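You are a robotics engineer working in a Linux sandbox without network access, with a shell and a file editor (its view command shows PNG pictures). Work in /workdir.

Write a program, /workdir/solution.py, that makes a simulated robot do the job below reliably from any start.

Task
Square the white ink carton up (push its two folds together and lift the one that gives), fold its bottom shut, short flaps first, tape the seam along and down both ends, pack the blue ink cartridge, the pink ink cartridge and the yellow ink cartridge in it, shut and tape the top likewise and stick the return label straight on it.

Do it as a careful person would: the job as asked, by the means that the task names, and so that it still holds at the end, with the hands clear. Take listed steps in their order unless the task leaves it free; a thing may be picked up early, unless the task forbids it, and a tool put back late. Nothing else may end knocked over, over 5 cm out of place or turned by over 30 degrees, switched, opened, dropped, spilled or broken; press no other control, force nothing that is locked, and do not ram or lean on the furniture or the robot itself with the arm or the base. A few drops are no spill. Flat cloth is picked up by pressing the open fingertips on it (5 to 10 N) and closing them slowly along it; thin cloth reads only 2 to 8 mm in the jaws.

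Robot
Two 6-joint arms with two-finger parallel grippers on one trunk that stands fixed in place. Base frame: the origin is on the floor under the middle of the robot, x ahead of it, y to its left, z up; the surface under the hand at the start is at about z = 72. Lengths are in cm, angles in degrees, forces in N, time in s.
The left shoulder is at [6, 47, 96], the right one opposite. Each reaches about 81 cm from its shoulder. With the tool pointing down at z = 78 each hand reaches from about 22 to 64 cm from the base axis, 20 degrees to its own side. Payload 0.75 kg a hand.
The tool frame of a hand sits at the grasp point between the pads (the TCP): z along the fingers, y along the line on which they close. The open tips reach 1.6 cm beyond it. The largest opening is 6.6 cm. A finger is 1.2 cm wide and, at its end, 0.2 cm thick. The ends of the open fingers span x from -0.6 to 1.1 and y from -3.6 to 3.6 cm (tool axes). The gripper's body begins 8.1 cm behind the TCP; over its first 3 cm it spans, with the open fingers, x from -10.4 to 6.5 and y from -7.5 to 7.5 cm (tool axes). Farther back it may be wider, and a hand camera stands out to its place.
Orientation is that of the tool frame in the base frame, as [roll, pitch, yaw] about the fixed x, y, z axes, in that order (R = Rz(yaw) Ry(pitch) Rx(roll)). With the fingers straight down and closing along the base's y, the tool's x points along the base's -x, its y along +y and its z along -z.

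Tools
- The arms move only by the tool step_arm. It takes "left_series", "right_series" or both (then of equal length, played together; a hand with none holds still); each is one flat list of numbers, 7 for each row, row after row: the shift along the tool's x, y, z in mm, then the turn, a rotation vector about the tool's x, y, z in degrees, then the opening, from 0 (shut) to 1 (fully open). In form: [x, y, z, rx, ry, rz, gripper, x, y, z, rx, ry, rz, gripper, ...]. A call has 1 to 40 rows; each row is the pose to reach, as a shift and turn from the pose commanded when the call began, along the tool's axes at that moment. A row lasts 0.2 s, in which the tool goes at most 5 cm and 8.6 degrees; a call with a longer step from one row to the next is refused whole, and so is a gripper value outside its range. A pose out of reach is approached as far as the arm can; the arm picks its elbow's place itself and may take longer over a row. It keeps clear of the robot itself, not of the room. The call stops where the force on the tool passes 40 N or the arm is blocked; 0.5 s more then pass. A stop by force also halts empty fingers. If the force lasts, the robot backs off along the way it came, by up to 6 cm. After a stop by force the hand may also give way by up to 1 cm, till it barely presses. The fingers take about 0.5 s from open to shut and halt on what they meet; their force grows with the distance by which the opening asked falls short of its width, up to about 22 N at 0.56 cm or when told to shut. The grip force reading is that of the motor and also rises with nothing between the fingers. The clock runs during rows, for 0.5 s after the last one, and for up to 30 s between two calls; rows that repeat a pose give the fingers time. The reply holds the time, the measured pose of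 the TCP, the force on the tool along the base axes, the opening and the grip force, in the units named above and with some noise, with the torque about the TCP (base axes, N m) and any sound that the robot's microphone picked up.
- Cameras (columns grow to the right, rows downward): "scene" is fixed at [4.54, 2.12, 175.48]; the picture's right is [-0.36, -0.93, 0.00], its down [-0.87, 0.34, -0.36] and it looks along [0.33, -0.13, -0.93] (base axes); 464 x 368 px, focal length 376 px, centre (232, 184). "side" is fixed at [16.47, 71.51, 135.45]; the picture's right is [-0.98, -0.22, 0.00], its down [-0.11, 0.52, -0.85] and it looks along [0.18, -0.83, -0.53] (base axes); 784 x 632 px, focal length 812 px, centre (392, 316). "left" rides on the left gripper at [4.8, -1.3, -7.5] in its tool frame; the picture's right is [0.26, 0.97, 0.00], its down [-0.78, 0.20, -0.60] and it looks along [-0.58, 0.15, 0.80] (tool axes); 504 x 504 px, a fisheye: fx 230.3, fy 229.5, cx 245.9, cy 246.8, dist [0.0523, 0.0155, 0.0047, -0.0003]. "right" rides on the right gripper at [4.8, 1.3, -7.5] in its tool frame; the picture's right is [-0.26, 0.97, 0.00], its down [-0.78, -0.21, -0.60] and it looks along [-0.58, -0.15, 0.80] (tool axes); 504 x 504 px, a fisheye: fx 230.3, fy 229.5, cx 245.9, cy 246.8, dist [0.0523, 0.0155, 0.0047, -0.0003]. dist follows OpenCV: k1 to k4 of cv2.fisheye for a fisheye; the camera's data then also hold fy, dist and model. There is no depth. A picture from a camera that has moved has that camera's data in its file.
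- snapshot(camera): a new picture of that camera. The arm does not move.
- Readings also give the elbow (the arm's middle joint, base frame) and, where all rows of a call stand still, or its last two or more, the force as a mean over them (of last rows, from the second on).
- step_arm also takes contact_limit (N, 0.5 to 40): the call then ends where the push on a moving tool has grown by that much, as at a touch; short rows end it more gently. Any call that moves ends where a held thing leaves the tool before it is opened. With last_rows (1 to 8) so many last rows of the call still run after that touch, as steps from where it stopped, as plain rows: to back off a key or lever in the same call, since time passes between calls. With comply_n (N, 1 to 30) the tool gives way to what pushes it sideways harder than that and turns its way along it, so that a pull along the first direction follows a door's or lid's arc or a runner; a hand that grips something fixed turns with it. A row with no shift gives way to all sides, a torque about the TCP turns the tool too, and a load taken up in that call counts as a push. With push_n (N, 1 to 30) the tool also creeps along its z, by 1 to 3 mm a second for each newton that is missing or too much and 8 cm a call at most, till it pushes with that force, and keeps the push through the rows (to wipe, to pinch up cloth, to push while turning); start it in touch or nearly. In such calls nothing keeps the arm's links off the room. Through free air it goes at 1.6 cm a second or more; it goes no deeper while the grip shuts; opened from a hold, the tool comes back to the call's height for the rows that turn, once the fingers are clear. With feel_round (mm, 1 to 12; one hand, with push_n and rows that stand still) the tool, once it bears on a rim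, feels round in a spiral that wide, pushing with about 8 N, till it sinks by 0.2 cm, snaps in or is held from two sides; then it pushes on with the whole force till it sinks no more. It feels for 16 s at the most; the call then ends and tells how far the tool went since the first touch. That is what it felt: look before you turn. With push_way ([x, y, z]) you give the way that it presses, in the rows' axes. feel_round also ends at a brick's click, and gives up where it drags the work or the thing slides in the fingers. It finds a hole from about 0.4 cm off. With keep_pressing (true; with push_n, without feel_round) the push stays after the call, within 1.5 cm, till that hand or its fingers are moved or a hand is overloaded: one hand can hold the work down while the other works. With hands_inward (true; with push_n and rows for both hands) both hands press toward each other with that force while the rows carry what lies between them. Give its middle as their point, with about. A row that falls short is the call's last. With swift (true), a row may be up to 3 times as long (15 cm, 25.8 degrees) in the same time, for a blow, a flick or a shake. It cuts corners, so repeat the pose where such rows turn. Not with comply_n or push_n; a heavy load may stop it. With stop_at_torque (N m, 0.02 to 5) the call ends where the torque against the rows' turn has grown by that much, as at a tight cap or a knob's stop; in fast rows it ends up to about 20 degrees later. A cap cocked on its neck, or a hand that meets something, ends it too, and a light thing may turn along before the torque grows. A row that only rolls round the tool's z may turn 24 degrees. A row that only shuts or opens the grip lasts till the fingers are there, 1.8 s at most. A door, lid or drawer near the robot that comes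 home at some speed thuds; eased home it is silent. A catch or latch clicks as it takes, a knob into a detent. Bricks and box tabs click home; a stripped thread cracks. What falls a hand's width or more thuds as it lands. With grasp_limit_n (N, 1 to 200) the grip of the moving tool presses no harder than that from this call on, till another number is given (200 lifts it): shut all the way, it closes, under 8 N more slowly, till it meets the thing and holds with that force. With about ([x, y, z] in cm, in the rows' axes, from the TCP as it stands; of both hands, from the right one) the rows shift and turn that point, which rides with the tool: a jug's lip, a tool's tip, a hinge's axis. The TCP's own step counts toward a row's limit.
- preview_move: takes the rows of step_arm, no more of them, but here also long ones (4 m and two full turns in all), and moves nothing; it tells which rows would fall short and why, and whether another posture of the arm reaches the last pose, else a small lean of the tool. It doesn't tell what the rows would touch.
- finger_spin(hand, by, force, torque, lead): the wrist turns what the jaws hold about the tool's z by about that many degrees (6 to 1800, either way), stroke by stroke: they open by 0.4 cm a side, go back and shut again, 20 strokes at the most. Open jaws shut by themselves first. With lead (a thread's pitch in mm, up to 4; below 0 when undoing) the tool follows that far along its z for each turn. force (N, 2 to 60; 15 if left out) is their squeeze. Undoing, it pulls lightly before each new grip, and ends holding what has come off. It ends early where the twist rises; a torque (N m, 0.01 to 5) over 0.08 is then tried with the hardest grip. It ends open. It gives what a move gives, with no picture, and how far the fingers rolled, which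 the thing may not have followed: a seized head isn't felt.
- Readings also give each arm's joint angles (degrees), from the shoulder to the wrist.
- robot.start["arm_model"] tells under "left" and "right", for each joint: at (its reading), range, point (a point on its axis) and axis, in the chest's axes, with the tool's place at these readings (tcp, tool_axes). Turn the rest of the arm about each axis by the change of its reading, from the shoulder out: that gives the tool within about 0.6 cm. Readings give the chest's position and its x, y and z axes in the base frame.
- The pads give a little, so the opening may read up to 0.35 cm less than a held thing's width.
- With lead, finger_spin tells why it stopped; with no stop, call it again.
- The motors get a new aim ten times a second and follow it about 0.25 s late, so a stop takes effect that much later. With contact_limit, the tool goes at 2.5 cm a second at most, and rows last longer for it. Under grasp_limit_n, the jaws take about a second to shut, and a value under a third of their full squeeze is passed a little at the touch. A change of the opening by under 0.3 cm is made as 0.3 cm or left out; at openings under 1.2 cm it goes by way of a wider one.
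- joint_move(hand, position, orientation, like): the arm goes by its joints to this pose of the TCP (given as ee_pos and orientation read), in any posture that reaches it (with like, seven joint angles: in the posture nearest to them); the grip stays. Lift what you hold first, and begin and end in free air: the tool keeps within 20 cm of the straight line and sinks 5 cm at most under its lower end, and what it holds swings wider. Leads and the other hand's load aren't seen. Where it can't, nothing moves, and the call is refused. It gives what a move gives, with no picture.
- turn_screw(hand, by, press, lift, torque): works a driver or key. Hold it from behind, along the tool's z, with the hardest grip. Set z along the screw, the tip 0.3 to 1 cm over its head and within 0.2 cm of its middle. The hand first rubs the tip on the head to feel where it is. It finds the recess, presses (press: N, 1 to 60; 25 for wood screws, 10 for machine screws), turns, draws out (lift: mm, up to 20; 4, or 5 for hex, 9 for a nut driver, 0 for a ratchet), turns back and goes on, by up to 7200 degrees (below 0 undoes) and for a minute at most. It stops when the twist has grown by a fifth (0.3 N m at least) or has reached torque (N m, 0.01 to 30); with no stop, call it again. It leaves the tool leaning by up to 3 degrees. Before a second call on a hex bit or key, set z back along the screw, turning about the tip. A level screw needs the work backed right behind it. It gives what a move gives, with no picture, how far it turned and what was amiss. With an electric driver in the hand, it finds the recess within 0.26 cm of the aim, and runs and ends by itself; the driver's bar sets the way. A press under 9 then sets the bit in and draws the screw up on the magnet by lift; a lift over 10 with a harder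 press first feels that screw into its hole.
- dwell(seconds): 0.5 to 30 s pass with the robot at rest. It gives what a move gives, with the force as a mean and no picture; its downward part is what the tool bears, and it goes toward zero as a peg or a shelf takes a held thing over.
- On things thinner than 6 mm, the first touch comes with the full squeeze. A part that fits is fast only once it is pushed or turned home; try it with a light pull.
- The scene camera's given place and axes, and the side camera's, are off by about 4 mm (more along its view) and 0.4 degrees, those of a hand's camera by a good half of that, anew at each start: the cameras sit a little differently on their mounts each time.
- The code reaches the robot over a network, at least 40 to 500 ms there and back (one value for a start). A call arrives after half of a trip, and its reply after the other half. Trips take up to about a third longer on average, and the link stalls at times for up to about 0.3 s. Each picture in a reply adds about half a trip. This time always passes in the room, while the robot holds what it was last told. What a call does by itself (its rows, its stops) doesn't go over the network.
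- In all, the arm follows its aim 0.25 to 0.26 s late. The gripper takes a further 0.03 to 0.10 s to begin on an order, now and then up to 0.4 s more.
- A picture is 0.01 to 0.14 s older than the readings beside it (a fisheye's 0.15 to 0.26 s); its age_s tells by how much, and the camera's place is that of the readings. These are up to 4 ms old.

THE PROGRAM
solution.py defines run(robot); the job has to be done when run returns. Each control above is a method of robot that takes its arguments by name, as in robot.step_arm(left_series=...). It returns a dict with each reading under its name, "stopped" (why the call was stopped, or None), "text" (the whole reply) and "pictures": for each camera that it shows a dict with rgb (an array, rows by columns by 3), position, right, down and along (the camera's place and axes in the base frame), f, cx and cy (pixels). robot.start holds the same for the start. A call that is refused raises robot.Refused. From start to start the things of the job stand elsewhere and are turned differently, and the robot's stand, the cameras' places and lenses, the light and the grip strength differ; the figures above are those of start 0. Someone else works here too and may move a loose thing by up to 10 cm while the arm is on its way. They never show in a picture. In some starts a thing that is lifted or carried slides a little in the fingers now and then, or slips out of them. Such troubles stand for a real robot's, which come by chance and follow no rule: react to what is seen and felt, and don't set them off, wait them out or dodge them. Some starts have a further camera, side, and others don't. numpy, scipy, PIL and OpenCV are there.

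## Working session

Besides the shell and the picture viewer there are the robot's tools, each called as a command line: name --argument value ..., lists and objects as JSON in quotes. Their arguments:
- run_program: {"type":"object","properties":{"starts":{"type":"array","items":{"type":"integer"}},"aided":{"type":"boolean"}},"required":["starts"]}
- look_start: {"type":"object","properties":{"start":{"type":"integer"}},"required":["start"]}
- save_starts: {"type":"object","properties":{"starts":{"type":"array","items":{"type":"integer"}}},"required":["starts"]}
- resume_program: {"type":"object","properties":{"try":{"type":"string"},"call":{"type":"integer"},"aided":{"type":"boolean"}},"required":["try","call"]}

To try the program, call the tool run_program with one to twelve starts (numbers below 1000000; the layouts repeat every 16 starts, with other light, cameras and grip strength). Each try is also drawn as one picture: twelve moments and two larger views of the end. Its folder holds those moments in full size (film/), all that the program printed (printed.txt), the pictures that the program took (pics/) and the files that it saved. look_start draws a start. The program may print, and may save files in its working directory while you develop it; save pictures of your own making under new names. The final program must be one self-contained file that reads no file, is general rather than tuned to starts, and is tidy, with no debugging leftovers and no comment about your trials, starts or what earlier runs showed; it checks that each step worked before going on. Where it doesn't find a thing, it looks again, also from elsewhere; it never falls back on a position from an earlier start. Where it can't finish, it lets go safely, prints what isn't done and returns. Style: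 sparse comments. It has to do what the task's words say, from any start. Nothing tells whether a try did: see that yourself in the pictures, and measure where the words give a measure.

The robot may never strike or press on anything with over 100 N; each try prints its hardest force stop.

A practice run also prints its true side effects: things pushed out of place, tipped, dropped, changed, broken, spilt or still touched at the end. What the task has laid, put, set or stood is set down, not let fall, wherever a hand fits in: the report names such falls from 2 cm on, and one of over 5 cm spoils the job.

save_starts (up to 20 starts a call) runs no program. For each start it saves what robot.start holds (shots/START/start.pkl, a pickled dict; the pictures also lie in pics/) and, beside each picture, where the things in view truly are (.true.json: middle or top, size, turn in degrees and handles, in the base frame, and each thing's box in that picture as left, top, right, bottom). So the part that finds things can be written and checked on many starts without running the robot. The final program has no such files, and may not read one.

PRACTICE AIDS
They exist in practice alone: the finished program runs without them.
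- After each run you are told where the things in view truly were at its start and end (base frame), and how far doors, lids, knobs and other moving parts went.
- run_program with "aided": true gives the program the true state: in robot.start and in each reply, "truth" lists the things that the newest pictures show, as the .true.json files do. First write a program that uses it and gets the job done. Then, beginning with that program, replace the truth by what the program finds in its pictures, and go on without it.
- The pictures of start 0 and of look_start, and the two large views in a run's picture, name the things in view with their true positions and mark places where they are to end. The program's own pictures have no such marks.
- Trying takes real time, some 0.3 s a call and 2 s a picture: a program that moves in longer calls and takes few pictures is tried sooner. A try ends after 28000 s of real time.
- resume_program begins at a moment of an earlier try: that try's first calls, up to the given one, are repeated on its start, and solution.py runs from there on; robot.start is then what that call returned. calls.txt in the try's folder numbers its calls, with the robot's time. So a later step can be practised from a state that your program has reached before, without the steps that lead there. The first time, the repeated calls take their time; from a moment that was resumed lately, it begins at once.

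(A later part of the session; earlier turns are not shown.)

View /workdir/runs/086_start30/film.png

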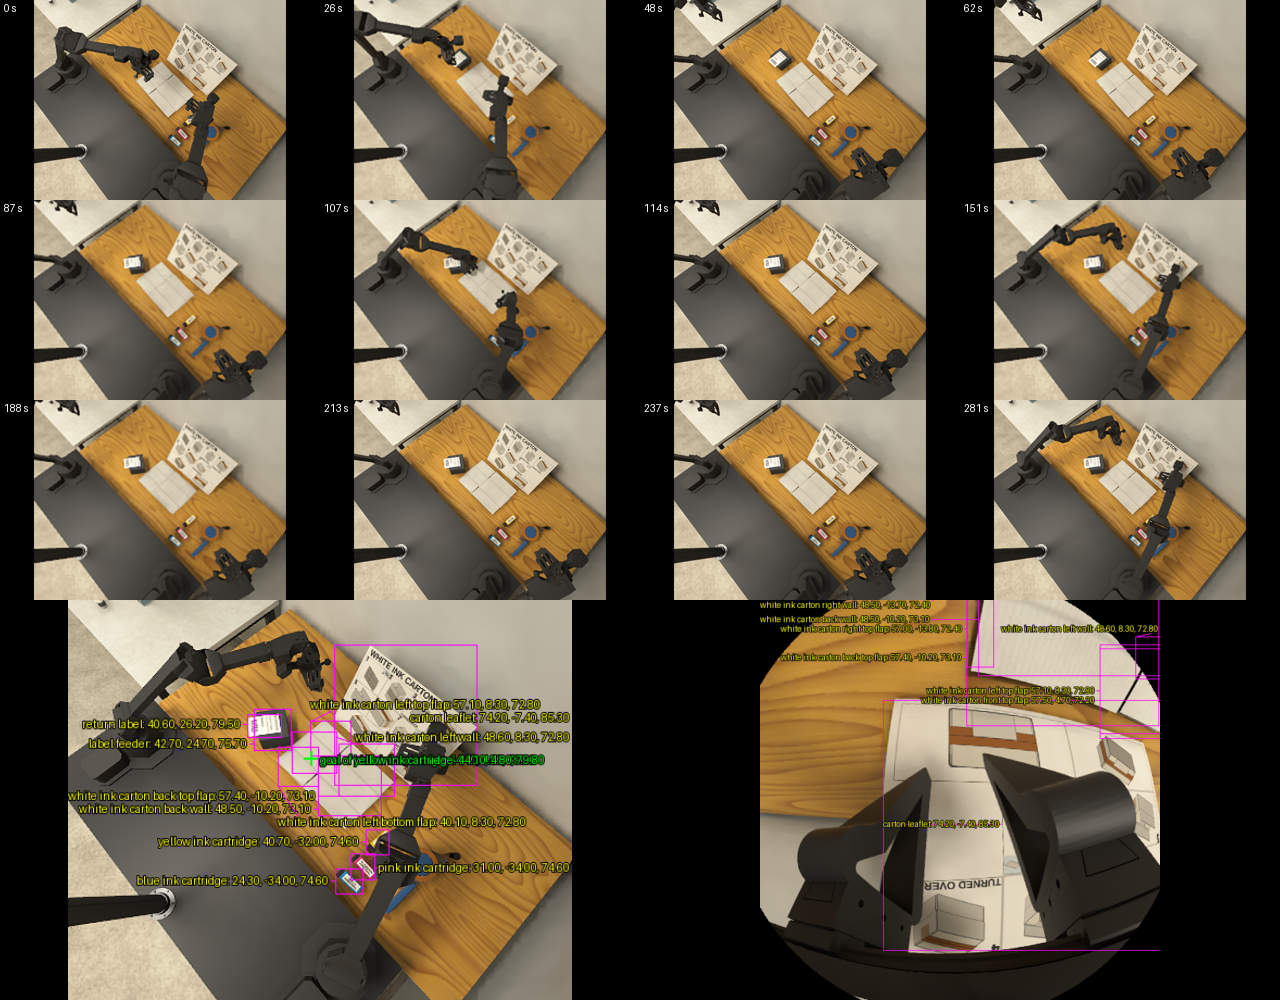

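```bash
cd /workdir; head -20 runs/086_start30/out.txt | cut -c1-220; cat dev/find.py; cat dev/env.py; for s in 24 27 31 19 23 25 17 0 20 21 26; do grep -m1 'survey.*leaflet' runs/086_start$s/out.txt | cut -c1-120; done
```

```text
#### 0 find the things
{'left': 148, 'right': 524} 0.02019047394007142 [-0.5  -0.03  0.41  0.    0.67 -0.37] 
 [[ 0.6  -0.36 -0.06 -1.82 -1.39  0.4  -0.09 -0.03 -0.13  0.06 -0.13  0.  ]
 [-1.23 -0.38  0.24  3.7  -1.92 -2.52  0.4   0.04 -0.05 -0.09 -0.13  0.04]]
survey q0.71 leafle 50.9,-17.4,58.8 | off -44.1,-17.4,58.8 
survey q0.87 carton 80.0,8.0,22.4,9.9 | off 35.0,8.0,22.4 
survey q1.04 label 45.8,25.5,-2.5 err 0.5,0.0,-2.5 | off -4.2,-4.5,-2.5 
survey q0.82 gun 56.2,-52.2,-0.8 err 1.0,0.6,1.2 | off -3.8,-12.2,-0.8 
survey q1.00 blue c 25.3,-34.1,2.3 err 1.0,-0.1,-0.7 | off -19.7,-9.1,2.3 
survey q0.77 pink c 32.0,-34.0,-1.7 err 1.0,-0.0,0.3 | off -13.0,-9.0,-1.7 
  !! not found yellow cartridge scene False -0.004845186
  !! not found yellow cartridge scene True 0.32355332
find q0.80 yellow 41.5,-32.1,-48.6 err 0.8,-0.1,45.4 | off -3.5,-7.1,-48.6 
survey q0.80 yellow 41.5,-32.1,-48.6 err 0.8,-0.1,45.4 | off -3.5,-7.1,-48.6 
ck after 0 32 t 58 real 144
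#### 1 square the carton up
find q0.87 carton 80.0,8.0,22.4,11.6 | off -0.0,-0.0,-0.0 
  choose squeeze [20 90] 78.4 | r strain 78.0 q [ 16.  69.  11.  22.  71. -14.]..[26. 81. 11. 30. 83. -3.] spare -20.7
  choose squeeze [-20  47  90] 36.1 | l strain 33.0 q [-45.  78.  11.  38.  53.  27.]..[-43.  86.  11.  41.  61.  33.] spare -5.5 leaflet@0 -0.0 9@4 0.3
  choose draw [280  14 180] 51.9 | l strain 51.2 q [ -34.   38.   11.  -15.   44. -144.]..[ -22.   81.   80.   -8.   84. -124.] spare -12.1


def brush(pixels):
    return cv2.getStructuringElement(cv2.MORPH_ELLIPSE, (2 * pixels + 1,) * 2)


def grown(mask, pixels):
    return cv2.dilate(np.uint8(mask), brush(pixels)) > 0


def closed(image, pixels):
    return cv2.morphologyEx(np.float32(image), cv2.MORPH_CLOSE, brush(pixels))


def pixel_grid(camera):
    return np.dstack(np.indices(camera.rgb.shape[:2])[::-1])


def render(camera, solids, origin, size):
    """The joint silhouette of convex solids in a window of a picture."""
    fine = 4 if max(size) < 200 else 2
    mask = np.zeros(size[::-1] * fine, np.uint8)
    for solid in solids:
        pixels = (camera.project(solid) - origin + 0.5) * fine - 0.5
        cv2.fillConvexPoly(mask, cv2.convexHull(np.int32(pixels.clip(-9999, 9999) * 16)), 255, shift=4)
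    return blur(cv2.resize(mask, size, interpolation=cv2.INTER_AREA).astype(np.float32) / 255, 0.6)


def search(camera, seen, known, solids, x, reach):
    """Slides a guess (x, y and further numbers) to where its silhouette best covers what is seen."""
    middle = np.vstack(solids(x)).mean(0)
    pixel = camera.project(middle)
    half = int(np.abs(camera.project(np.vstack(solids(x))) - pixel).max()) + 7
    sigma = max(1.5, half / 20)
    shape = blur(render(camera, solids(x), pixel - half, np.full(2, 2 * half + 1)), sigma)
    slid = lambda image, kernel: cv2.filter2D(image, -1, kernel, borderType=cv2.BORDER_CONSTANT)
    near = render(camera, [disc(*middle[:2], reach, middle[2])], 0, np.array(seen.shape[::-1])) > 0.5
    _, score, _, best = cv2.minMaxLoc(2 * slid(blur(seen * known, sigma), shape) - slid(known, shape**2), np.uint8(near))
    return score, x + np.r_[(camera.on_plane(best, middle) - middle)[:2], 0 * x[2:]]


def settle(camera, seen, known, solids, start, spread):
    """Adjusts the numbers that place some solids till these cover what is seen; gives the area explained and its share."""
    x = start
    for sigma in (3, 1.5, 0.7):
        pixels = camera.project(np.vstack(solids(x)))
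        low, high = np.int32(np.clip([pixels.min(0) - 3 * sigma - 6, pixels.max(0) + 3 * sigma + 6], 0, seen.shape[::-1]))
        if min(high - low) < 8:
            return 0, 0, x
        window, stride = np.s_[low[1]:high[1], low[0]:high[0]], math.ceil(sigma)
        shape = lambda x: render(camera, solids(x), low, high - low)
        errors = lambda x: np.r_[stride * blur((shape(x) - seen[window]) * known[window], sigma)[::stride, ::stride].ravel(), (x - start) / spread]
        travel = [np.abs(camera.project(np.vstack(solids(x + step))) - pixels).max() for step in np.diag(spread)]
        steps, error = np.diag(spread * sigma / np.maximum(travel, sigma)), errors(x)
        for _ in range(8):
            slopes = np.column_stack([errors(x + step) - errors(x - step) for step in steps]) / 2
            move = np.linalg.lstsq(slopes, -error, rcond=None)[0]
            trials = [x + part * move @ steps for part in (0, 0.4, 1, 2)]
            last, (error, x) = error @ error, min(zip(map(errors, trials), trials), key=lambda pair: pair[0] @ pair[0])
            if error @ error > 0.998 * last:
                break
    covered = shape(x)
    explained = (known[window] * covered * (2 * seen[window] - covered)).sum()
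    return explained, explained / ((known[window] * covered**2).sum() + 0.05 * covered.sum() + 1), x


def from_above(camera):
    """A fisheye's picture as that of a plain camera which looks straight down."""
    plain = Camera({'position': camera.T[:3, 3], 'right': -Y, 'down': -X, 'along': -Z, 'f': 110, 'cx': 220, 'cy': 220, 'rgb': np.zeros((440, 440))})
    places = plain.on_plane(pixel_grid(plain), TABLE * Z)
    plain.name, plain.rgb = camera.name, camera.sample(places, blur(camera.rgb, 0.8))
    return plain, plain.rays(pixel_grid(plain)) @ camera.T[:3, 2] > cos(59)


WOOD = np.array([0.77, 0.58, 0.29])


class View:
    """A picture's pixels, sorted by colour; the table's wood tells what white is."""

    def __init__(self, camera):
        self.camera, self.valid = (camera, True) if camera.dist is None else from_above(camera)
        rgb, self.rays = self.camera.rgb, self.camera.rays(pixel_grid(self.camera))
        white = np.median(camera.rgb[is_wood(camera.rgb)], 0) / WOOD
        r, g, b = cv2.split(blur(np.float32(rgb / np.where(rgb > 250, rgb.clip(1), white)), 0.5))
        hue, warmth = np.degrees(np.arctan2(3**0.5 * (g - b), 2 * r - g - b)), (r - b) / (r + b + 0.06) / 0.43
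        self.bright = np.maximum(r, g).clip(b)
        strong = ramp((self.bright - np.minimum(r, g).clip(None, b)) / (self.bright + 0.1), 0.2, 0.4)
        near = lambda angle, width: strong * ramp(width - np.abs(wrap(hue - angle)), -3, 3)
        burnt = (rgb[..., 0] > 240) & (warmth < 1.1)
        self.tints = {'blue': np.maximum(near(205, 40), ramp(-warmth, 0.12, 0.35)), 'pink': near(335, 27),
                      'yellow': near(65 - 12 * (warmth - 1).clip(0), 21) * ~burnt}
        self.pale = 1 - ramp(warmth, 0.2, 0.8)

    def pixels(self, length):
        return round(length * self.camera.focal[0] / (self.camera.T[2, 3] - TABLE - 4))

    def past(self, boxes, margin=0.):
        """The pixels that look past some boxes."""
        clear = np.ones(self.pale.shape, bool)
        for frame, half in boxes:
            origin, rays = apply(inverse(frame), self.camera.T[:3, 3]), self.rays @ frame[:3, :3] + 1e-9
            a, b = (-half - margin - origin) / rays, (half + margin - origin) / rays
            clear &= np.minimum(a, b).max(-1).clip(0) >= np.maximum(a, b).min(-1)
        return clear

    def free(self, rig, boxes):
        """The pixels in which the table, or a thing on it, is hidden neither by some boxes nor by an arm."""
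        arms = [box for arm in rig.arms.values() for box in arm.boxes()]
        hidden = grown(~self.past(arms, 1.5) & (self.pale > 0.4) & (self.bright < 0.6), 2)
        return self.valid & ~self.past([rig.table]) & self.past(boxes, 0.5) & ~hidden

    def locate(self, seen, known, solids, starts, spread, reach):
        """The best fit from some starts; that from the first is kept if it does about as well."""
        evidence, starts = (self.camera, np.float32(seen), np.float32(known), solids), np.array(starts, float)
        ranked = sorted((search(*evidence, x, reach) for x in starts), key=lambda pair: -pair[0])
        fits = [settle(*evidence, x, np.array(spread, float)) for x in (starts[0], *[x for _, x in ranked[:3]])]
        return max(fits, key=lambda fit: fit[0] * (1.04 if fit is fits[0] else 1))


def see_table(view):
    bare = ~grown((view.pale > 0.05) | (view.bright < 0.5), 2)
    low, high = np.percentile(view.camera.on_plane(pixel_grid(view.camera)[bare], TABLE * Z), [0.2, 99.8], 0)
    return span(low - 0.01 * Z, high)
import sys, glob, pickle, json, os, time
os.chdir('/workdir')
for _f in ('lib', 'rig', 'calib', 'see', 'find', 'things', 'explain'):
    if os.path.exists(f'dev/{_f}.py'): exec(open(f'dev/{_f}.py').read())
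np.set_printoptions(precision=2, suppress=True, linewidth=200)
def loadpic(f):
    d = pickle.load(open(f, 'rb'))
    c = Camera(d['pic']); c.__dict__.update(d['cam'])
    return c, d
def thing(d, name):
    return next((t for t in d['truth'] or [] if t['name'] == name), None)
def true_hold(d):
    t = thing(d, 'blue tape gun')
    if not t: return None
    c, h = apply(inverse(d['at']['right']), [t['centre'], t['handles'][0]])
    v = np.sign(c[1] - h[1]) * Y
    d = c - h
    u = unit([d[0], 0, d[2]])
    R = np.column_stack([u, v, np.cross(u, v)])
    R = R @ rot(Z, math.degrees(math.atan2(d @ v, d @ u) - math.atan2(1.75, 9.35)))
    return pose(c - R @ [-14.15, 5.05, 0], R)
def ring(c, r, w, n=24):
    return np.array([[c[0] + r * cos(a), c[1] + r * sin(a), w] for a in np.linspace(0, 360, n, endpoint=False)])
def dots(im, cam, P, col=(0, 0, 255), s=1):
    for p in cam.project(P): cv2.circle(im, (int((p[0] + .5) * s * 8 - 4), int((p[1] + .5) * s * 8 - 4)), 8, col, -1, cv2.LINE_AA, 3)
def edges(box, n=20):
    F, h = box
    P = []
    for a in range(3):
        for s in itertools.product((-1, 1), repeat=2):
            for t in np.linspace(-1, 1, n): P.append(np.insert(np.array(s, float), a, t) * h)
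    return apply(F, P)
def sheet(ims, cols, out='/tmp/a.png'):
    ims = list(ims) + [ims[0] * 0] * (-len(ims) % cols)
    cv2.imwrite(out, np.vstack([np.hstack(ims[i:i + cols]) for i in range(0, len(ims), cols)]))
class Fake:
    def __init__(s, q):
        s.arms = {h: Arm(h) for h in HANDS}
        for h, a in s.arms.items(): a.angles = np.array(q[h]); a.aim = a.angles
        s.things = {}; s.held = None
def shot(n):
    st = pickle.load(open(f'shots/{n}/start.pkl', 'rb'))
    T = {}
    for f in glob.glob(f'shots/{n}/pics/000_*.true.json'):
        for t in json.load(open(f))['things']: T[t['name']] = t
    return Camera(st['pictures']['scene']), dict(truth=list(T.values()), q={h: np.delete(st[h + '_joint angles'], 2) * MIRROR[h] for h in HANDS})
def outlines(im, cam, solids, col=(0, 0, 255), s=1):
    for p in solids: cv2.polylines(im, [cv2.convexHull(np.int32(((cam.project(p) + .5) * s - .5) * 8))], True, col, 1, cv2.LINE_AA, 3)
exec(open('dev/job.py').read()); exec(open('dev/truth.py').read())
def offline(path, q=None):
    d = pickle.load(open('/workdir/runs/' + path, 'rb'))
    rig = object.__new__(Rig)
    rig.arms = {h: Arm(h) for h in HANDS}; rig.left, rig.right = rig.arms.values()
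    for h, a in rig.arms.items(): a.adrift = False; a.__dict__.update(d['arms'][h])
    rig.__dict__.update(d['more'])
    def unpack(p):
        if p:
            t = object.__new__(globals()[p[0]]); t.__dict__.update(p[1]); return t
    rig.things = {n: unpack(p) for n, p in d['things'].items()}
    rig.home, rig.doubted = unpack(d['home']), {}
    for t in rig.things.values():
        if isinstance(t, Cartridge) and not hasattr(t, 'half'): t.__init__(t.colour, CARTRIDGE, *t.numbers)
    return rig
class Stop(Exception): pass
def dry(rig, step, *a):
    """Runs a step's planning only."""
    def stop(*a, **k): raise Stop
    rig.swing = stop
    try: step(rig, *a)
    except Stop: pass
def perfect(rig, hold=None):
    """Lets the arms follow at once and the looks agree, for planning whole steps."""
    def follow(rows, hold=2, grip=None, ease=False, push=None, options=None):
        for h, q in rows[-1].items():
            a = rig.arms[h]
            Q = np.array([r[h] for r in rows])
            if overrun(Q).any(): print('  !! limits', h, Q.min(0), Q.max(0))
            a.aim, a.angles = q, q - a.offset
            a.reading = chain(h, a.angles)[0]
            a.grip = (grip or {}).get(h, a.grip)
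        rig.rows += len(rows) + 2 * hold
        return True
    def cross(arm, q):
        print('  cross', arm.hand); follow([{arm.hand: q}])
    def press(arm, goal, way, force, still):
        follow([{arm.hand: solve_joints(arm.hand, goal, arm.q)}])
    rig.press = press
    rig.follow, rig.cross, rig.wait, rig.save, rig.rows = follow, cross, lambda s: None, lambda t: None, 0
    g = globals()
    g['confirm'] = g['trace'] = g['check_hold'] = g['seam_report'] = lambda *a, **k: None
    follow([dict(PARKED)])
    return rig
```

```bash
cd /workdir; cat dev/walls.py; for s in 24 27 23; do echo "=== $s"; grep -B26 'Again: the tape' runs/086_start$s/out.txt | grep -E '^ [0-9]+ |Again' | sed -E 's/ fit.* o[0-9.]+ / /; s/ lag [^ ]+//' | cut -c1-110; done | head -110
```

```text
import re,sys,glob
for d in sys.argv[1:]:
    line=''; 
    for l in open(d+'/out.txt'):
        if l.startswith('####'): step=l.split()[1]
        if l.startswith('ck gun'): line='%s s%s @%s:'%(d.split('_')[1][5:],step,l.split()[2]); n=0
        m=re.match(r' (\d+) (\S+) p(\S+) at (\S+) ang (\S+) .* F (\S+) ?(.*)',l)
        if m and line:
            at=m[4].split(','); p=m[3].replace('-0','0')
            line+=' %s%s,%s%s'%({'0,0':'h'}.get(p,''),at[0],at[2],''.join({'rip':'r','snap':'S'}.get(w,'?') for w in m[7].split()))
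        if line and (l.startswith('Again') or 'taped' in l[:10]): print(line.replace('-1','-1'), l[7:25].strip() if l.startswith('Again') else 'OK'); line=''
=== 24
 200 -13.2,-5.7,-28.0 p0,0 at -13.2,0.1,-5.7 ang -28,-1,0 F 2,2,-6
 202 -12.5,-4.2,-28.0 p3,0 at -12.6,1.1,-7.1 ang -23,2,-2 F -6,-1,-7
 204 -12.5,-3.0,-28.0 p3,0 at -12.5,1.3,-4.3 ang -23,1,-2 F -6,-2,-8
 206 -12.5,-1.2,-28.0 p3,0 at -12.5,0.9,-1.1 ang -26,0,-1 F -4,2,-8
 208 -13.2,-5.7,-28.0 p0,0 at -12.6,-0.9,-3.6 ang -31,-3,2 F -3,1,-4
 210 -13.2,-5.7,-28.0 p0,0 at -12.6,-0.3,-5.0 ang -29,-2,1 F -5,-4,-3
 212 -13.2,-5.7,-28.0 p0,0 at -12.5,0.2,-5.0 ang -29,-1,1 F 4,5,-6
 214 -12.5,-4.2,-28.0 p4,0 at -12.5,0.8,-6.8 ang -25,1,-0 F -6,0,-8
 216 -12.5,-3.0,-28.0 p4,0 at -12.5,0.7,-3.7 ang -25,1,-1 F -6,-0,-8
 218 -12.5,-1.2,-28.0 p4,0 at -12.5,0.5,-1.5 ang -26,1,-1 F -6,0,-8
 220 -13.2,-5.7,-28.0 p0,0 at -12.5,-1.1,-3.3 ang -31,-3,2 F -3,-1,-3 rip
 222 -13.2,-5.7,-28.0 p0,0 at -12.5,-0.3,-5.1 ang -29,-2,0 F -5,-4,-4 rip snap
 224 -13.2,-5.7,-28.0 p0,0 at -12.8,0.2,-4.9 ang -29,-1,1 F 2,2,-5 rip snap
 226 -12.5,-4.2,-28.0 p4,0 at -12.5,0.8,-6.5 ang -25,1,-0 F -4,1,-8 snap
 228 -12.5,-3.0,-28.0 p4,0 at -12.5,0.9,-4.1 ang -25,1,-2 F -5,0,-8
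 230 -12.5,-1.2,-28.0 p4,0 at -12.5,0.8,-2.0 ang -26,1,-1 F -8,-2,-7
 232 -13.2,-5.7,-28.0 p0,0 at -12.5,-1.4,-2.8 ang -31,-4,2 F -2,-1,-4
 234 -13.2,-5.7,-28.0 p0,0 at -12.5,-0.3,-4.9 ang -29,-2,0 F -3,-3,-4
 236 -13.2,-5.7,-28.0 p0,0 at -12.7,0.2,-4.8 ang -29,-1,0 F 0,1,-6
 238 -12.5,-4.2,-28.0 p5,0 at -12.5,0.8,-6.2 ang -24,1,-1 F -3,2,-7
 240 -12.5,-3.0,-28.0 p5,0 at -12.5,0.6,-3.3 ang -24,1,-2 F -4,2,-7
 242 -12.5,-1.2,-28.0 p5,0 at -12.5,0.6,-1.3 ang -25,1,-1 F -2,4,-6
 244 -13.2,-5.7,-28.0 p0,0 at -12.5,-1.2,-4.5 ang -32,-3,3 F -5,-2,-4 rip
 246 -13.2,-5.7,-28.0 p0,0 at -12.5,-0.1,-5.9 ang -29,-0,1 F -5,-4,-3 rip snap
 248 -13.2,-5.7,-28.0 p0,0 at -12.8,0.1,-5.4 ang -30,-1,1 F 3,2,-5 rip snap
Again: the tape does not run.
=== 27
 213 -13.2,-5.7,-28.0 p0,0 at -13.2,0.0,-5.9 ang -28,-0,0 F -5,-5,-3
 215 -12.5,-4.2,-28.0 p3,0 at -12.6,0.6,-6.2 ang -25,1,1 F -5,1,-8
 217 -12.5,-3.0,-28.0 p3,0 at -12.6,-0.0,-2.2 ang -25,-1,-1 F 1,5,-8 rip
 219 -12.5,-1.2,-28.0 p3,0 at -12.5,-0.2,-0.5 ang -27,-1,-0 F 2,7,-6
 223 -12.9,2.2,-15.0 p0,0 at -12.3,-0.1,1.8 ang -19,0,1 F -2,-3,-2 rip
 225 -10.2,2.1,5.0 p0,0 at -10.1,-0.1,2.2 ang 3,1,0 F 1,-1,-5 rip
 227 -9.2,1.2,5.0 p-0,-4 at -9.3,-0.3,0.9 ang 5,-0,-0 F -4,-6,5
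 229 -10.2,1.9,5.0 p0,0 at -9.7,0.2,1.7 ang 5,0,0 F -1,-3,-6
 231 -10.2,1.9,5.0 p0,0 at -10.2,0.1,2.4 ang 5,-0,0 F -0,-1,-3
 233 -9.2,1.2,5.0 p-0,-5 at -9.6,-0.5,1.0 ang 5,-1,0 F -3,-5,2
 235 -10.2,1.9,5.0 p0,0 at -9.6,0.1,1.9 ang 5,-0,-0 F -1,-1,-6
 237 -10.2,1.9,5.0 p0,0 at -10.4,-0.1,2.6 ang 5,-1,0 F -1,-1,-4
 239 -10.2,1.9,5.0 p0,0 at -10.3,-0.3,2.0 ang 5,-1,0 F -2,-5,-0
 241 -9.2,1.2,5.0 p-0,-6 at -9.5,-0.3,0.9 ang 5,-0,0 F -2,-3,2
 243 -10.2,1.9,5.0 p0,0 at -9.6,0.1,2.2 ang 5,-0,0 F 0,0,-7
 245 -10.2,1.9,5.0 p0,0 at -10.1,0.1,2.3 ang 5,-1,0 F 1,2,-7
 247 -9.2,1.2,5.0 p-0,-6 at -9.9,-0.4,0.9 ang 6,-0,0 F -3,-4,3
 249 -10.2,1.9,5.0 p0,0 at -9.7,0.0,2.2 ang 5,-0,0 F 0,2,-8
 251 -10.2,1.9,5.0 p0,0 at -10.3,-0.3,2.3 ang 5,-1,0 F 0,1,-6
Again: the tape does not run.
 537 -13.2,-5.7,-28.0 p0,0 at -13.5,-0.1,-5.5 ang -28,-0,-0 F 3,3,-5
 539 -12.5,-4.2,-28.0 p3,0 at -12.6,0.2,-6.3 ang -25,-0,-0 F -7,-2,-7
 541 -12.5,-3.0,-28.0 p3,0 at -12.5,-0.3,-2.7 ang -26,-1,-0 F -1,3,-7 rip snap rip
 543 -12.5,-1.2,-28.0 p3,0 at -12.1,-0.3,0.1 ang -28,-1,0 F 3,6,-4 rip
 547 -12.9,2.2,-15.0 p0,0 at -12.6,0.1,1.5 ang -18,1,1 F -5,-6,-2 rip
 549 -10.2,2.1,5.0 p0,0 at -9.9,-0.2,2.2 ang 4,0,0 F -1,-1,-4 rip
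 551 -9.2,1.2,5.0 p-0,-4 at -9.5,-0.5,1.0 ang 5,-0,-0 F -3,-7,6
 553 -10.2,1.9,5.0 p0,0 at -9.8,0.3,1.9 ang 5,0,-0 F -1,-1,-5
 555 -9.2,1.2,5.0 p-0,-5 at -9.7,-0.4,1.0 ang 5,-0,0 F -3,-5,6
 557 -10.2,1.9,5.0 p0,0 at -9.5,0.3,1.9 ang 4,0,0 F -1,-2,-4
 559 -10.2,1.9,5.0 p0,0 at -10.2,-0.0,2.0 ang 5,0,0 F 0,-1,-3
 561 -9.2,1.2,5.0 p-0,-6 at -10.2,-0.8,1.1 ang 6,-1,0 F -3,-6,9
 563 -10.2,1.9,5.0 p0,0 at -9.4,0.1,1.7 ang 4,-0,0 F -1,-3,-4
 565 -10.2,1.9,5.0 p0,0 at -10.2,0.1,1.9 ang 4,-0,0 F 1,3,-7
 567 -9.2,1.2,5.0 p-0,-6 at -10.1,-0.8,1.0 ang 6,-1,0 F -3,-4,7
 569 -10.2,1.9,5.0 p0,0 at -9.6,0.2,1.9 ang 5,0,0 F -1,-3,-2
 571 -10.2,1.9,5.0 p0,0 at -10.3,-0.1,2.1 ang 5,-0,0 F 0,2,-6
Again: the tape does not run.
=== 23
 243 10.0,1.2,28.0 p-0,-4 at 9.7,0.1,1.0 ang 29,0,-0 F -5,6,3
 245 4.4,1.9,20.4 p0,0 at 5.6,0.2,1.0 ang 18,2,0 F -0,-2,-3
 247 4.4,1.9,20.4 p0,0 at 4.3,0.2,1.4 ang 20,1,0 F 0,-3,-3
 249 7.2,1.2,24.2 p-0,-5 at 6.4,-0.1,1.0 ang 25,-0,1 F -3,5,4 rip rip
 251 10.0,1.2,28.0 p-0,-5 at 9.1,0.4,1.0 ang 30,1,-1 F -5,6,3
 253 13.2,1.2,61.0 p0,0 at 14.1,0.2,0.0 ang 59,0,1 F -4,5,-6 rip
 255 13.2,-1.0,61.0 p0,0 at 13.3,-0.1,-1.1 ang 60,1,-0 F 3,-4,-4 rip
 257 12.5,-1.6,61.0 p-3,-0 at 12.7,0.3,-2.6 ang 59,1,2 F 9,-7,-4
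 259 13.2,-1.0,61.0 p0,0 at 13.9,0.2,-1.2 ang 60,-1,0 F 3,-2,-5
 261 13.2,-1.0,61.0 p0,0 at 13.1,-0.1,-0.9 ang 60,-1,0 F 2,-2,-6
 263 12.5,-1.6,61.0 p-4,-0 at 13.1,0.2,-1.7 ang 58,-0,1 F -1,4,-6 rip
 265 12.5,-4.2,61.0 p-4,-0 at 12.8,0.1,-3.5 ang 58,1,3 F 6,0,0
 267 12.5,-6.2,61.0 p-4,-0 at 12.9,0.2,-6.5 ang 59,1,1 F 7,-0,0
 269 13.2,-1.6,61.0 p0,0 at 13.0,0.2,-3.5 ang 62,1,-1 F 4,-4,-4
 271 13.2,-1.6,61.0 p0,0 at 13.3,0.0,-2.5 ang 61,0,-1 F 5,-4,-5
 273 13.2,-1.6,61.0 p0,0 at 13.2,-0.1,-2.4 ang 61,0,-1 F 3,-3,-4
 275 12.5,-4.2,61.0 p-5,-0 at 12.9,-0.0,-3.8 ang 59,-0,1 F 7,-4,-2
 277 12.5,-6.2,61.0 p-5,-0 at 12.9,-0.2,-5.6 ang 60,-0,2 F 9,-1,-1
 279 13.2,-1.6,61.0 p0,0 at 13.2,0.2,-3.5 ang 61,0,-1 F -3,2,-5
 281 13.2,-1.6,61.0 p0,0 at 13.1,-0.0,-2.4 ang 61,1,-0 F -3,3,-5
 283 13.2,-1.6,61.0 p0,0 at 13.2,-0.2,-2.6 ang 61,0,-1 F 2,-1,-5
 285 12.5,-4.2,61.0 p-6,-0 at 13.4,-0.8,-4.5 ang 57,-5,-4 F 9,-5,-4
 287 12.5,-6.2,61.0 p-6,-0 at 12.9,-0.1,-5.6 ang 58,1,4 F 0,4,-1
 289 13.2,-1.6,61.0 p0,0 at 13.4,0.3,-3.2 ang 61,0,-1 F -0,1,-6
 291 13.2,-1.6,61.0 p0,0 at 13.5,-0.1,-2.3 ang 61,0,-1 F 5,-3,-5
 293 13.2,-1.6,61.0 p0,0 at 13.0,-0.1,-2.3 ang 61,1,-0 F 2,-2,-5
Again: the tape does not run.
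```

```bash
cd /workdir; python3 dev/walls.py runs/086_start{24,27,31,19,23,25,0,21} | cut -c1-900
```

```text
24 s3 @195: h-13.2,-5.7 -12.6,-7.1 -12.5,-4.3 -12.5,-1.1 h-12.6,-3.6 h-12.6,-5.0 h-12.5,-5.0 -12.5,-6.8 -12.5,-3.7 -12.5,-1.5 h-12.5,-3.3r h-12.5,-5.1rS h-12.8,-4.9rS -12.5,-6.5S -12.5,-4.1 -12.5,-2.0 h-12.5,-2.8 h-12.5,-4.9 h-12.7,-4.8 -12.5,-6.2 -12.5,-3.3 -12.5,-1.3 h-12.5,-4.5r h-12.5,-5.9rS h-12.8,-5.4rS the tape does not
24 s3 @272: h-13.6,-5.8r -12.4,-6.6 -12.3,-4.0 -12.3,-1.0rr h-11.0,4.1 h-10.1,2.6 -9.6,1.1r -7.1,1.0r -4.6,1.0rr -1.9,1.0r 1.6,1.0rr 2.8,1.0r 6.8,0.9r 9.9,1.0r h15.7,-2.2 h13.2,-1.4 12.8,-2.9r 12.8,-4.0 12.9,-5.7r 13.1,-6.3 13.3,-6.1 13.6,-6.0S OK
24 s7 @517: h-13.2,-5.8 -12.5,-6.7 -12.5,-4.3rSr -12.5,-1.6r h-11.6,4.2r h-10.1,2.7r h-10.3,2.8r h-10.2,2.8r -9.7,1.0 h-9.9,1.3 h-10.0,1.9 -9.6,1.0 h-9.8,1.2 h-10.1,2.5 h-10.2,1.5 -7.4,1.0r -6.5,1.0r -6.5,1.0 -6.5,0.9 -6.5,0.9 h-6.6,3.6 h-5.2,2.6 h-4.6,1.9 -5.9,1.3 -5.9,1.3 h-2.9,1.4r h-2.4,2.4r h-4.9,1.1r -2.2,1.2r 0.8,1.1r 2.9,1.0r 7.1,0.9r 10.0,0.3r h15.3,-1.5 h13.3,-0.9 12.5,-2.5r 12.5,-2.8 12.5,-5.9rSr 12.5,-7.6r 12.4,-7.1 13.0,-6.3 13.6,-5.6 OK
27 s3 @208: h-13.2,-5.9 -12.6,-6.2 -12.6,-2.2r -12.5,-0.5 h-12.3,1.8r h-10.1,2.2r -9.3,0.9 h-9.7,1.7 h-10.2,2.4 -9.6,1.0 h-9.6,1.9 h-10.4,2.6 h-10.3,2.0 -9.5,0.9 h-9.6,2.2 h-10.1,2.3 -9.9,0.9 h-9.7,2.2 h-10.3,2.3 the tape does not
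27 s3 @275: h-13.4,-5.8 -12.7,-6.3 -12.7,-3.1r -12.7,-1.1r h-12.6,3.5 h-10.0,2.6 -9.3,0.8r -7.0,0.8r -3.9,0.9r -1.4,0.8rr 1.2,0.9r 3.6,0.8r 7.1,0.9r 10.0,0.9r h14.4,-0.6 h13.7,-1.5 h13.1,-1.7 h13.1,-1.9 12.7,-3.6 h13.8,-0.2 h13.2,-1.0 12.8,-1.7r 12.7,-3.3r 12.9,-6.3r 13.0,-7.8 12.8,-7.7 14.3,-7.2 14.3,-6.9 OK
27 s7 @532: h-13.5,-5.5 -12.6,-6.3 -12.5,-2.7rSr -12.1,0.1r h-12.6,1.5r h-9.9,2.2r -9.5,1.0 h-9.8,1.9 -9.7,1.0 h-9.5,1.9 h-10.2,2.0 -10.2,1.1 h-9.4,1.7 h-10.2,1.9 -10.1,1.0 h-9.6,1.9 h-10.3,2.1 the tape does not
27 s7 @595: h-13.2,-5.9 -12.6,-5.9 -12.6,-4.4rSr -12.0,0.2r h-12.3,2.6 h-9.5,2.3 h-10.2,2.1 -9.4,1.0r -6.7,1.0r -4.1,1.0r -1.2,1.1rr 0.9,1.1r 4.3,1.0r 7.0,1.1r 9.9,1.1r h13.9,0.2 h13.1,-1.2 12.2,-2.6r 12.2,-2.5 12.2,-6.2rSr 12.2,-7.9r 12.3,-7.8 13.5,-7.4 14.5,-7.1 OK
31 s3 @207: h-13.2,-5.8 -12.5,-6.2 -12.5,-3.5r -12.5,-1.5r h-11.9,4.0 h-10.2,2.7 h-10.5,2.8 h-10.0,3.0 -9.9,1.0r -6.9,0.9r -3.8,0.9r -1.1,0.9r 1.8,1.0r 3.8,1.0r 7.1,1.0r 10.0,1.0r h14.2,-0.1 h13.3,-1.2 12.9,-3.3 h14.0,-1.0 h13.2,-0.8 12.8,-0.9r 12.5,-1.1 12.5,-8.9 h13.9,-3.2 h13.1,-2.2 12.4,-2.9r 12.4,-6.0r 12.3,-7.5 12.4,-7.3 13.5,-6.9 13.9,-6.3 OK
31 s7 @476: h-13.0,-6.3 h-13.3,-5.6 -12.5,-5.8r -12.4,-3.5Sr -12.4,-1.5r h-12.2,3.9 h-11.6,2.3 h-9.2,3.4 h-10.9,2.7 -10.1,0.1r -5.4,0.6r -5.2,0.2r 0.5,1.0r 1.0,1.0 4.3,1.1r 5.5,2.8r 12.7,0.1r h13.0,1.0 h13.2,-1.0 12.5,-3.0 h14.0,-0.8 h13.1,-0.9 12.7,-1.8 h13.8,-1.9 h13.1,-1.2 12.7,-2.0rr 13.0,-2.9 13.0,-6.2rSr 12.9,-7.9r 13.0,-7.6 14.4,-7.0 14.3,-6.6 OK
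19 s3 @204: h-13.2,-5.9 -12.5,-6.1 -12.6,-3.3r -12.6,-1.0r h-12.5,3.4 h-10.1,2.5 -9.5,0.8r -6.8,0.9r -4.3,0.9r -1.1,0.9r 1.3,1.0r 3.3,1.0r 7.1,1.1r 9.8,1.1r h16.2,-2.0 h13.3,-1.1 12.9,-3.3r 13.0,-3.9 13.4,-5.6 h13.7,-2.7 h13.8,-2.0 h13.9,-2.1 13.9,-3.0 13.9,-6.3 h13.8,-4.1 h13.7,-3.3 h13.8,-3.5 13.9,-3.5 13.6,-3.6 h14.2,-2.0 h13.7,-2.5 h13.7,-2.3 13.5,-3.6 13.5,-5.6r 13.4,-6.8 13.3,-6.9 13.9,-6.7 14.3,-6.4 OK
19 s7 @485: h-13.3,-5.7 -12.6,-6.1 -12.6,-4.1r -12.6,-0.9r h-11.9,3.0 h-8.9,2.4 h-10.0,2.1 -9.4,1.1r -6.9,1.1r -4.1,1.1r -1.3,1.2r 0.9,1.2r 4.0,1.2r 7.1,1.2r 9.9,1.2r h13.8,0.1 h13.4,-1.0 13.0,-2.8r 13.0,-2.8 13.0,-5.9rSr 13.0,-7.8r 13.1,-7.8 14.4,-7.5 15.4,-7.0 OK
23 s3 @205: h-13.3,-5.7 -12.5,-6.8 -12.6,-4.4r -12.5,-1.0 h-10.3,3.9 h-9.6,2.5 h-10.4,2.0 -9.3,0.9r -7.0,0.9r -4.3,0.9r -1.5,0.9r 1.4,1.0r 2.8,1.0r 6.9,1.0 9.7,1.0 h5.6,1.0 h4.3,1.4 6.4,1.0rr 9.1,1.0 h14.1,0.0r h13.3,-1.1r 12.7,-2.6 h13.9,-1.2 h13.1,-0.9 13.1,-1.7r 12.8,-3.5 12.9,-6.5 h13.0,-3.5 h13.3,-2.5 h13.2,-2.4 12.9,-3.8 12.9,-5.6 h13.2,-3.5 h13.1,-2.4 h13.2,-2.6 13.4,-4.5 12.9,-5.6 h13.4,-3.2 h13.5,-2.3 h13.0,-2.3 the tape does not
23 s3 @317: h-13.1,-6.0 -12.6,-6.6 -12.6,-2.7r -10.7,0.8r h-11.7,1.7 h-10.2,1.3 h-10.1,1.4 h-10.4,1.5 -9.8,0.8r -6.7,0.9r -4.3,0.9rr -1.8,0.9r 1.6,0.9r 3.2,1.0rr 5.5,1.1r 9.4,1.1r h15.1,-1.3 h13.3,-1.4 11.6,-3.9 h14.1,-0.2 h13.2,-1.3 11.7,-1.1r 11.7,-3.7r 11.7,-6.1r 11.8,-8.0 12.0,-8.0 12.8,-7.7 13.8,-7.3 OK
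23 s7 @595: h-13.0,-5.5 -12.4,-6.5 -12.3,-4.2rSr -12.3,-1.5r h-12.1,4.0 h-10.1,2.9 h-10.3,3.1 h-10.2,3.1 -9.4,0.4r -7.1,0.4r -4.5,0.5r -1.9,0.6rr 1.9,0.7r 3.6,0.7r 7.2,0.9r 10.2,1.1r h14.8,-1.0 h13.4,-0.9 12.6,-2.2r 12.9,-3.0 12.8,-6.0rSr 12.9,-7.9r 12.8,-7.8 14.0,-7.5 14.8,-7.1 OK
25 s3 @210: h-13.5,-5.3 h-13.1,-5.7 -12.6,-6.8 -12.6,-4.3 -12.5,-0.5 h-12.6,-4.8 h-12.6,-5.5 h-12.9,-5.6 -12.5,-6.8 -12.5,-2.9r -12.5,-0.6r h-11.1,3.0 h-9.0,2.1 h-10.0,2.6 -9.4,1.2r -6.9,1.2r -4.2,1.1r -1.5,1.0r 1.6,1.0r 3.6,1.0r 5.9,1.0 9.5,0.9 h5.6,1.0 h4.7,1.7 5.9,1.0r 8.4,0.9r h14.8,-0.7 h13.2,-1.1 12.9,-3.4 h14.0,-0.7 h13.1,-1.1 12.8,-1.1Sr 12.2,-1.2 11.9,-7.5 h14.5,-3.4 h13.5,-2.5 h13.5,-2.4 11.9,-3.3r 11.8,-6.7r 11.9,-8.7 12.2,-8.4 13.3,-8.1 14.2,-7.6 OK
25 s3 @338: h-13.2,-4.8 h-13.3,-6.0 -12.8,-7.1 -12.8,-3.7 -12.7,-0.7r h-11.6,3.4r h-10.2,2.3r -9.3,1.0 h-9.7,2.1 h-10.1,2.3 -9.8,1.1 h-9.6,1.6 h-10.3,2.2 -9.7,1.1 h-9.7,1.9 h-10.2,1.9 -9.6,1.2 h-9.8,1.9 the tape does not
0 s3 @231: h-13.4,-5.7 -12.5,-6.2 -12.6,-3.7r -10.7,1.0 h-12.4,2.2 h-10.3,2.1 h-10.2,2.2 -9.5,0.9r -6.7,0.9rr -3.9,0.9rr -1.4,1.1r 1.3,1.1r 4.0,1.1rr 6.9,1.1rr 9.8,1.1r h14.0,-0.1 h13.4,-1.2 12.0,-2.7 h14.2,-1.3 h13.2,-1.0 12.1,-1.5r 11.9,-4.6r 11.9,-7.0 11.9,-8.3 12.4,-8.4 13.5,-8.0 14.5,-7.6 OK
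0 s7 @486: h-13.0,-5.7 -12.3,-6.0r -12.3,-4.4Sr -12.3,-1.5r h-12.2,3.8r h-8.6,2.4r h-10.2,2.1r -9.0,1.1 h-9.9,2.4 h-10.3,1.8 -9.4,1.1 h-9.5,1.4 h-10.2,2.3 h-10.5,1.6 -9.4,1.1 h-9.6,2.2 h-10.4,2.1 -9.7,1.1 h-9.7,2.0 h-10.0,2.0 the tape does not
0 s7 @555: h-13.4,-5.9 -12.5,-6.3 -12.5,-3.9r -12.4,-1.2r h-11.8,3.3 h-9.6,2.3 h-9.8,1.9 -9.2,1.1r -6.9,1.1r -4.0,1.1r -1.2,1.1r 1.1,1.1rr 4.1,1.1r 7.0,1.2r 10.0,1.2r h14.3,-0.5 h13.1,-1.0 12.9,-3.4 h14.0,-0.6 h13.2,-1.2 12.8,-1.7 h14.0,-1.8 h13.3,-1.3 12.7,-1.9r 12.8,-3.0 12.7,-5.9rSr 12.6,-7.6r 12.9,-7.5 14.0,-7.3 14.8,-6.9 OK
21 s3 @205: h-13.2,-5.4 -12.7,-6.3 -12.8,-3.1r -12.7,-1.3r h-12.7,3.3 h-10.1,2.4 -8.9,0.8rr -6.9,0.5r -4.0,1.0r -1.6,0.6rr 2.2,1.1rr 3.5,1.0 7.0,1.0r 10.0,1.1r h15.1,-1.4 h13.2,-1.1 12.2,-2.8 h14.8,-0.9 h13.3,-0.7 12.2,-1.1 h14.4,-2.7 h13.4,-1.2 13.3,-2.3 h13.7,-1.2 13.5,-2.0 h13.7,-1.3 h13.5,-1.4 the tape does not
21 s3 @292: h-13.3,-5.9 -12.8,-6.2 -12.9,-2.9r -12.9,-1.2r h-12.3,3.3 h-10.2,2.3 -9.2,1.0r -6.9,0.9r -4.0,1.0r -0.8,1.0r 1.0,1.1r 4.1,1.1rr 6.8,1.0r 10.1,1.1r h14.4,-0.6 h13.2,-1.3 12.7,-3.6 h13.7,-0.6 h13.3,-1.1 12.7,-1.6r 12.7,-3.4r 12.9,-6.1r 12.8,-7.8 13.1,-7.7 13.5,-7.2 14.3,-6.8 OK
```

```bash
cd /workdir; cat dev/legs.py; python3 dev/legs.py runs/086_start{24,27,31,19,23,0}
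```

```text
exec(open('/workdir/dev/env.py').read())
ims=[]
for d in sys.argv[1:]:
    for f in sorted(glob.glob(d+'/*peek*pkl')):
        cam,D=loadpic(f)
        n=int(os.path.basename(f)[:3])
        ck=max((int(re.findall(r'ck_(\d+)',c)[0]),c) for c in glob.glob(d+'/ck_*pkl') if int(re.findall(r'ck_(\d+)',c)[0])<=n+8)[1]
        c=offline(ck.replace('runs/','')).things['carton']
        F=c.frame@FACING[cam.name]
        ys,zs=np.meshgrid(np.arange(-9,9,0.1),np.arange(2,-11,-0.1))
        P=apply(F,np.dstack([ys*0+11.33,ys,zs+0.52]))
        im=np.uint8(cam.sample(P,cam.rgb))[...,::-1].copy()
        for z in range(0,11): cv2.line(im,(0,20+10*z),(25 if z%5 else 50,20+10*z),(0,0,255),1)
        cv2.putText(im,d.split('start')[1]+' '+os.path.basename(f)[:3]+cam.name[0],(70,125),0,0.45,(255,0,0),1)
        ims.append(im)
sheet(ims,8)
```

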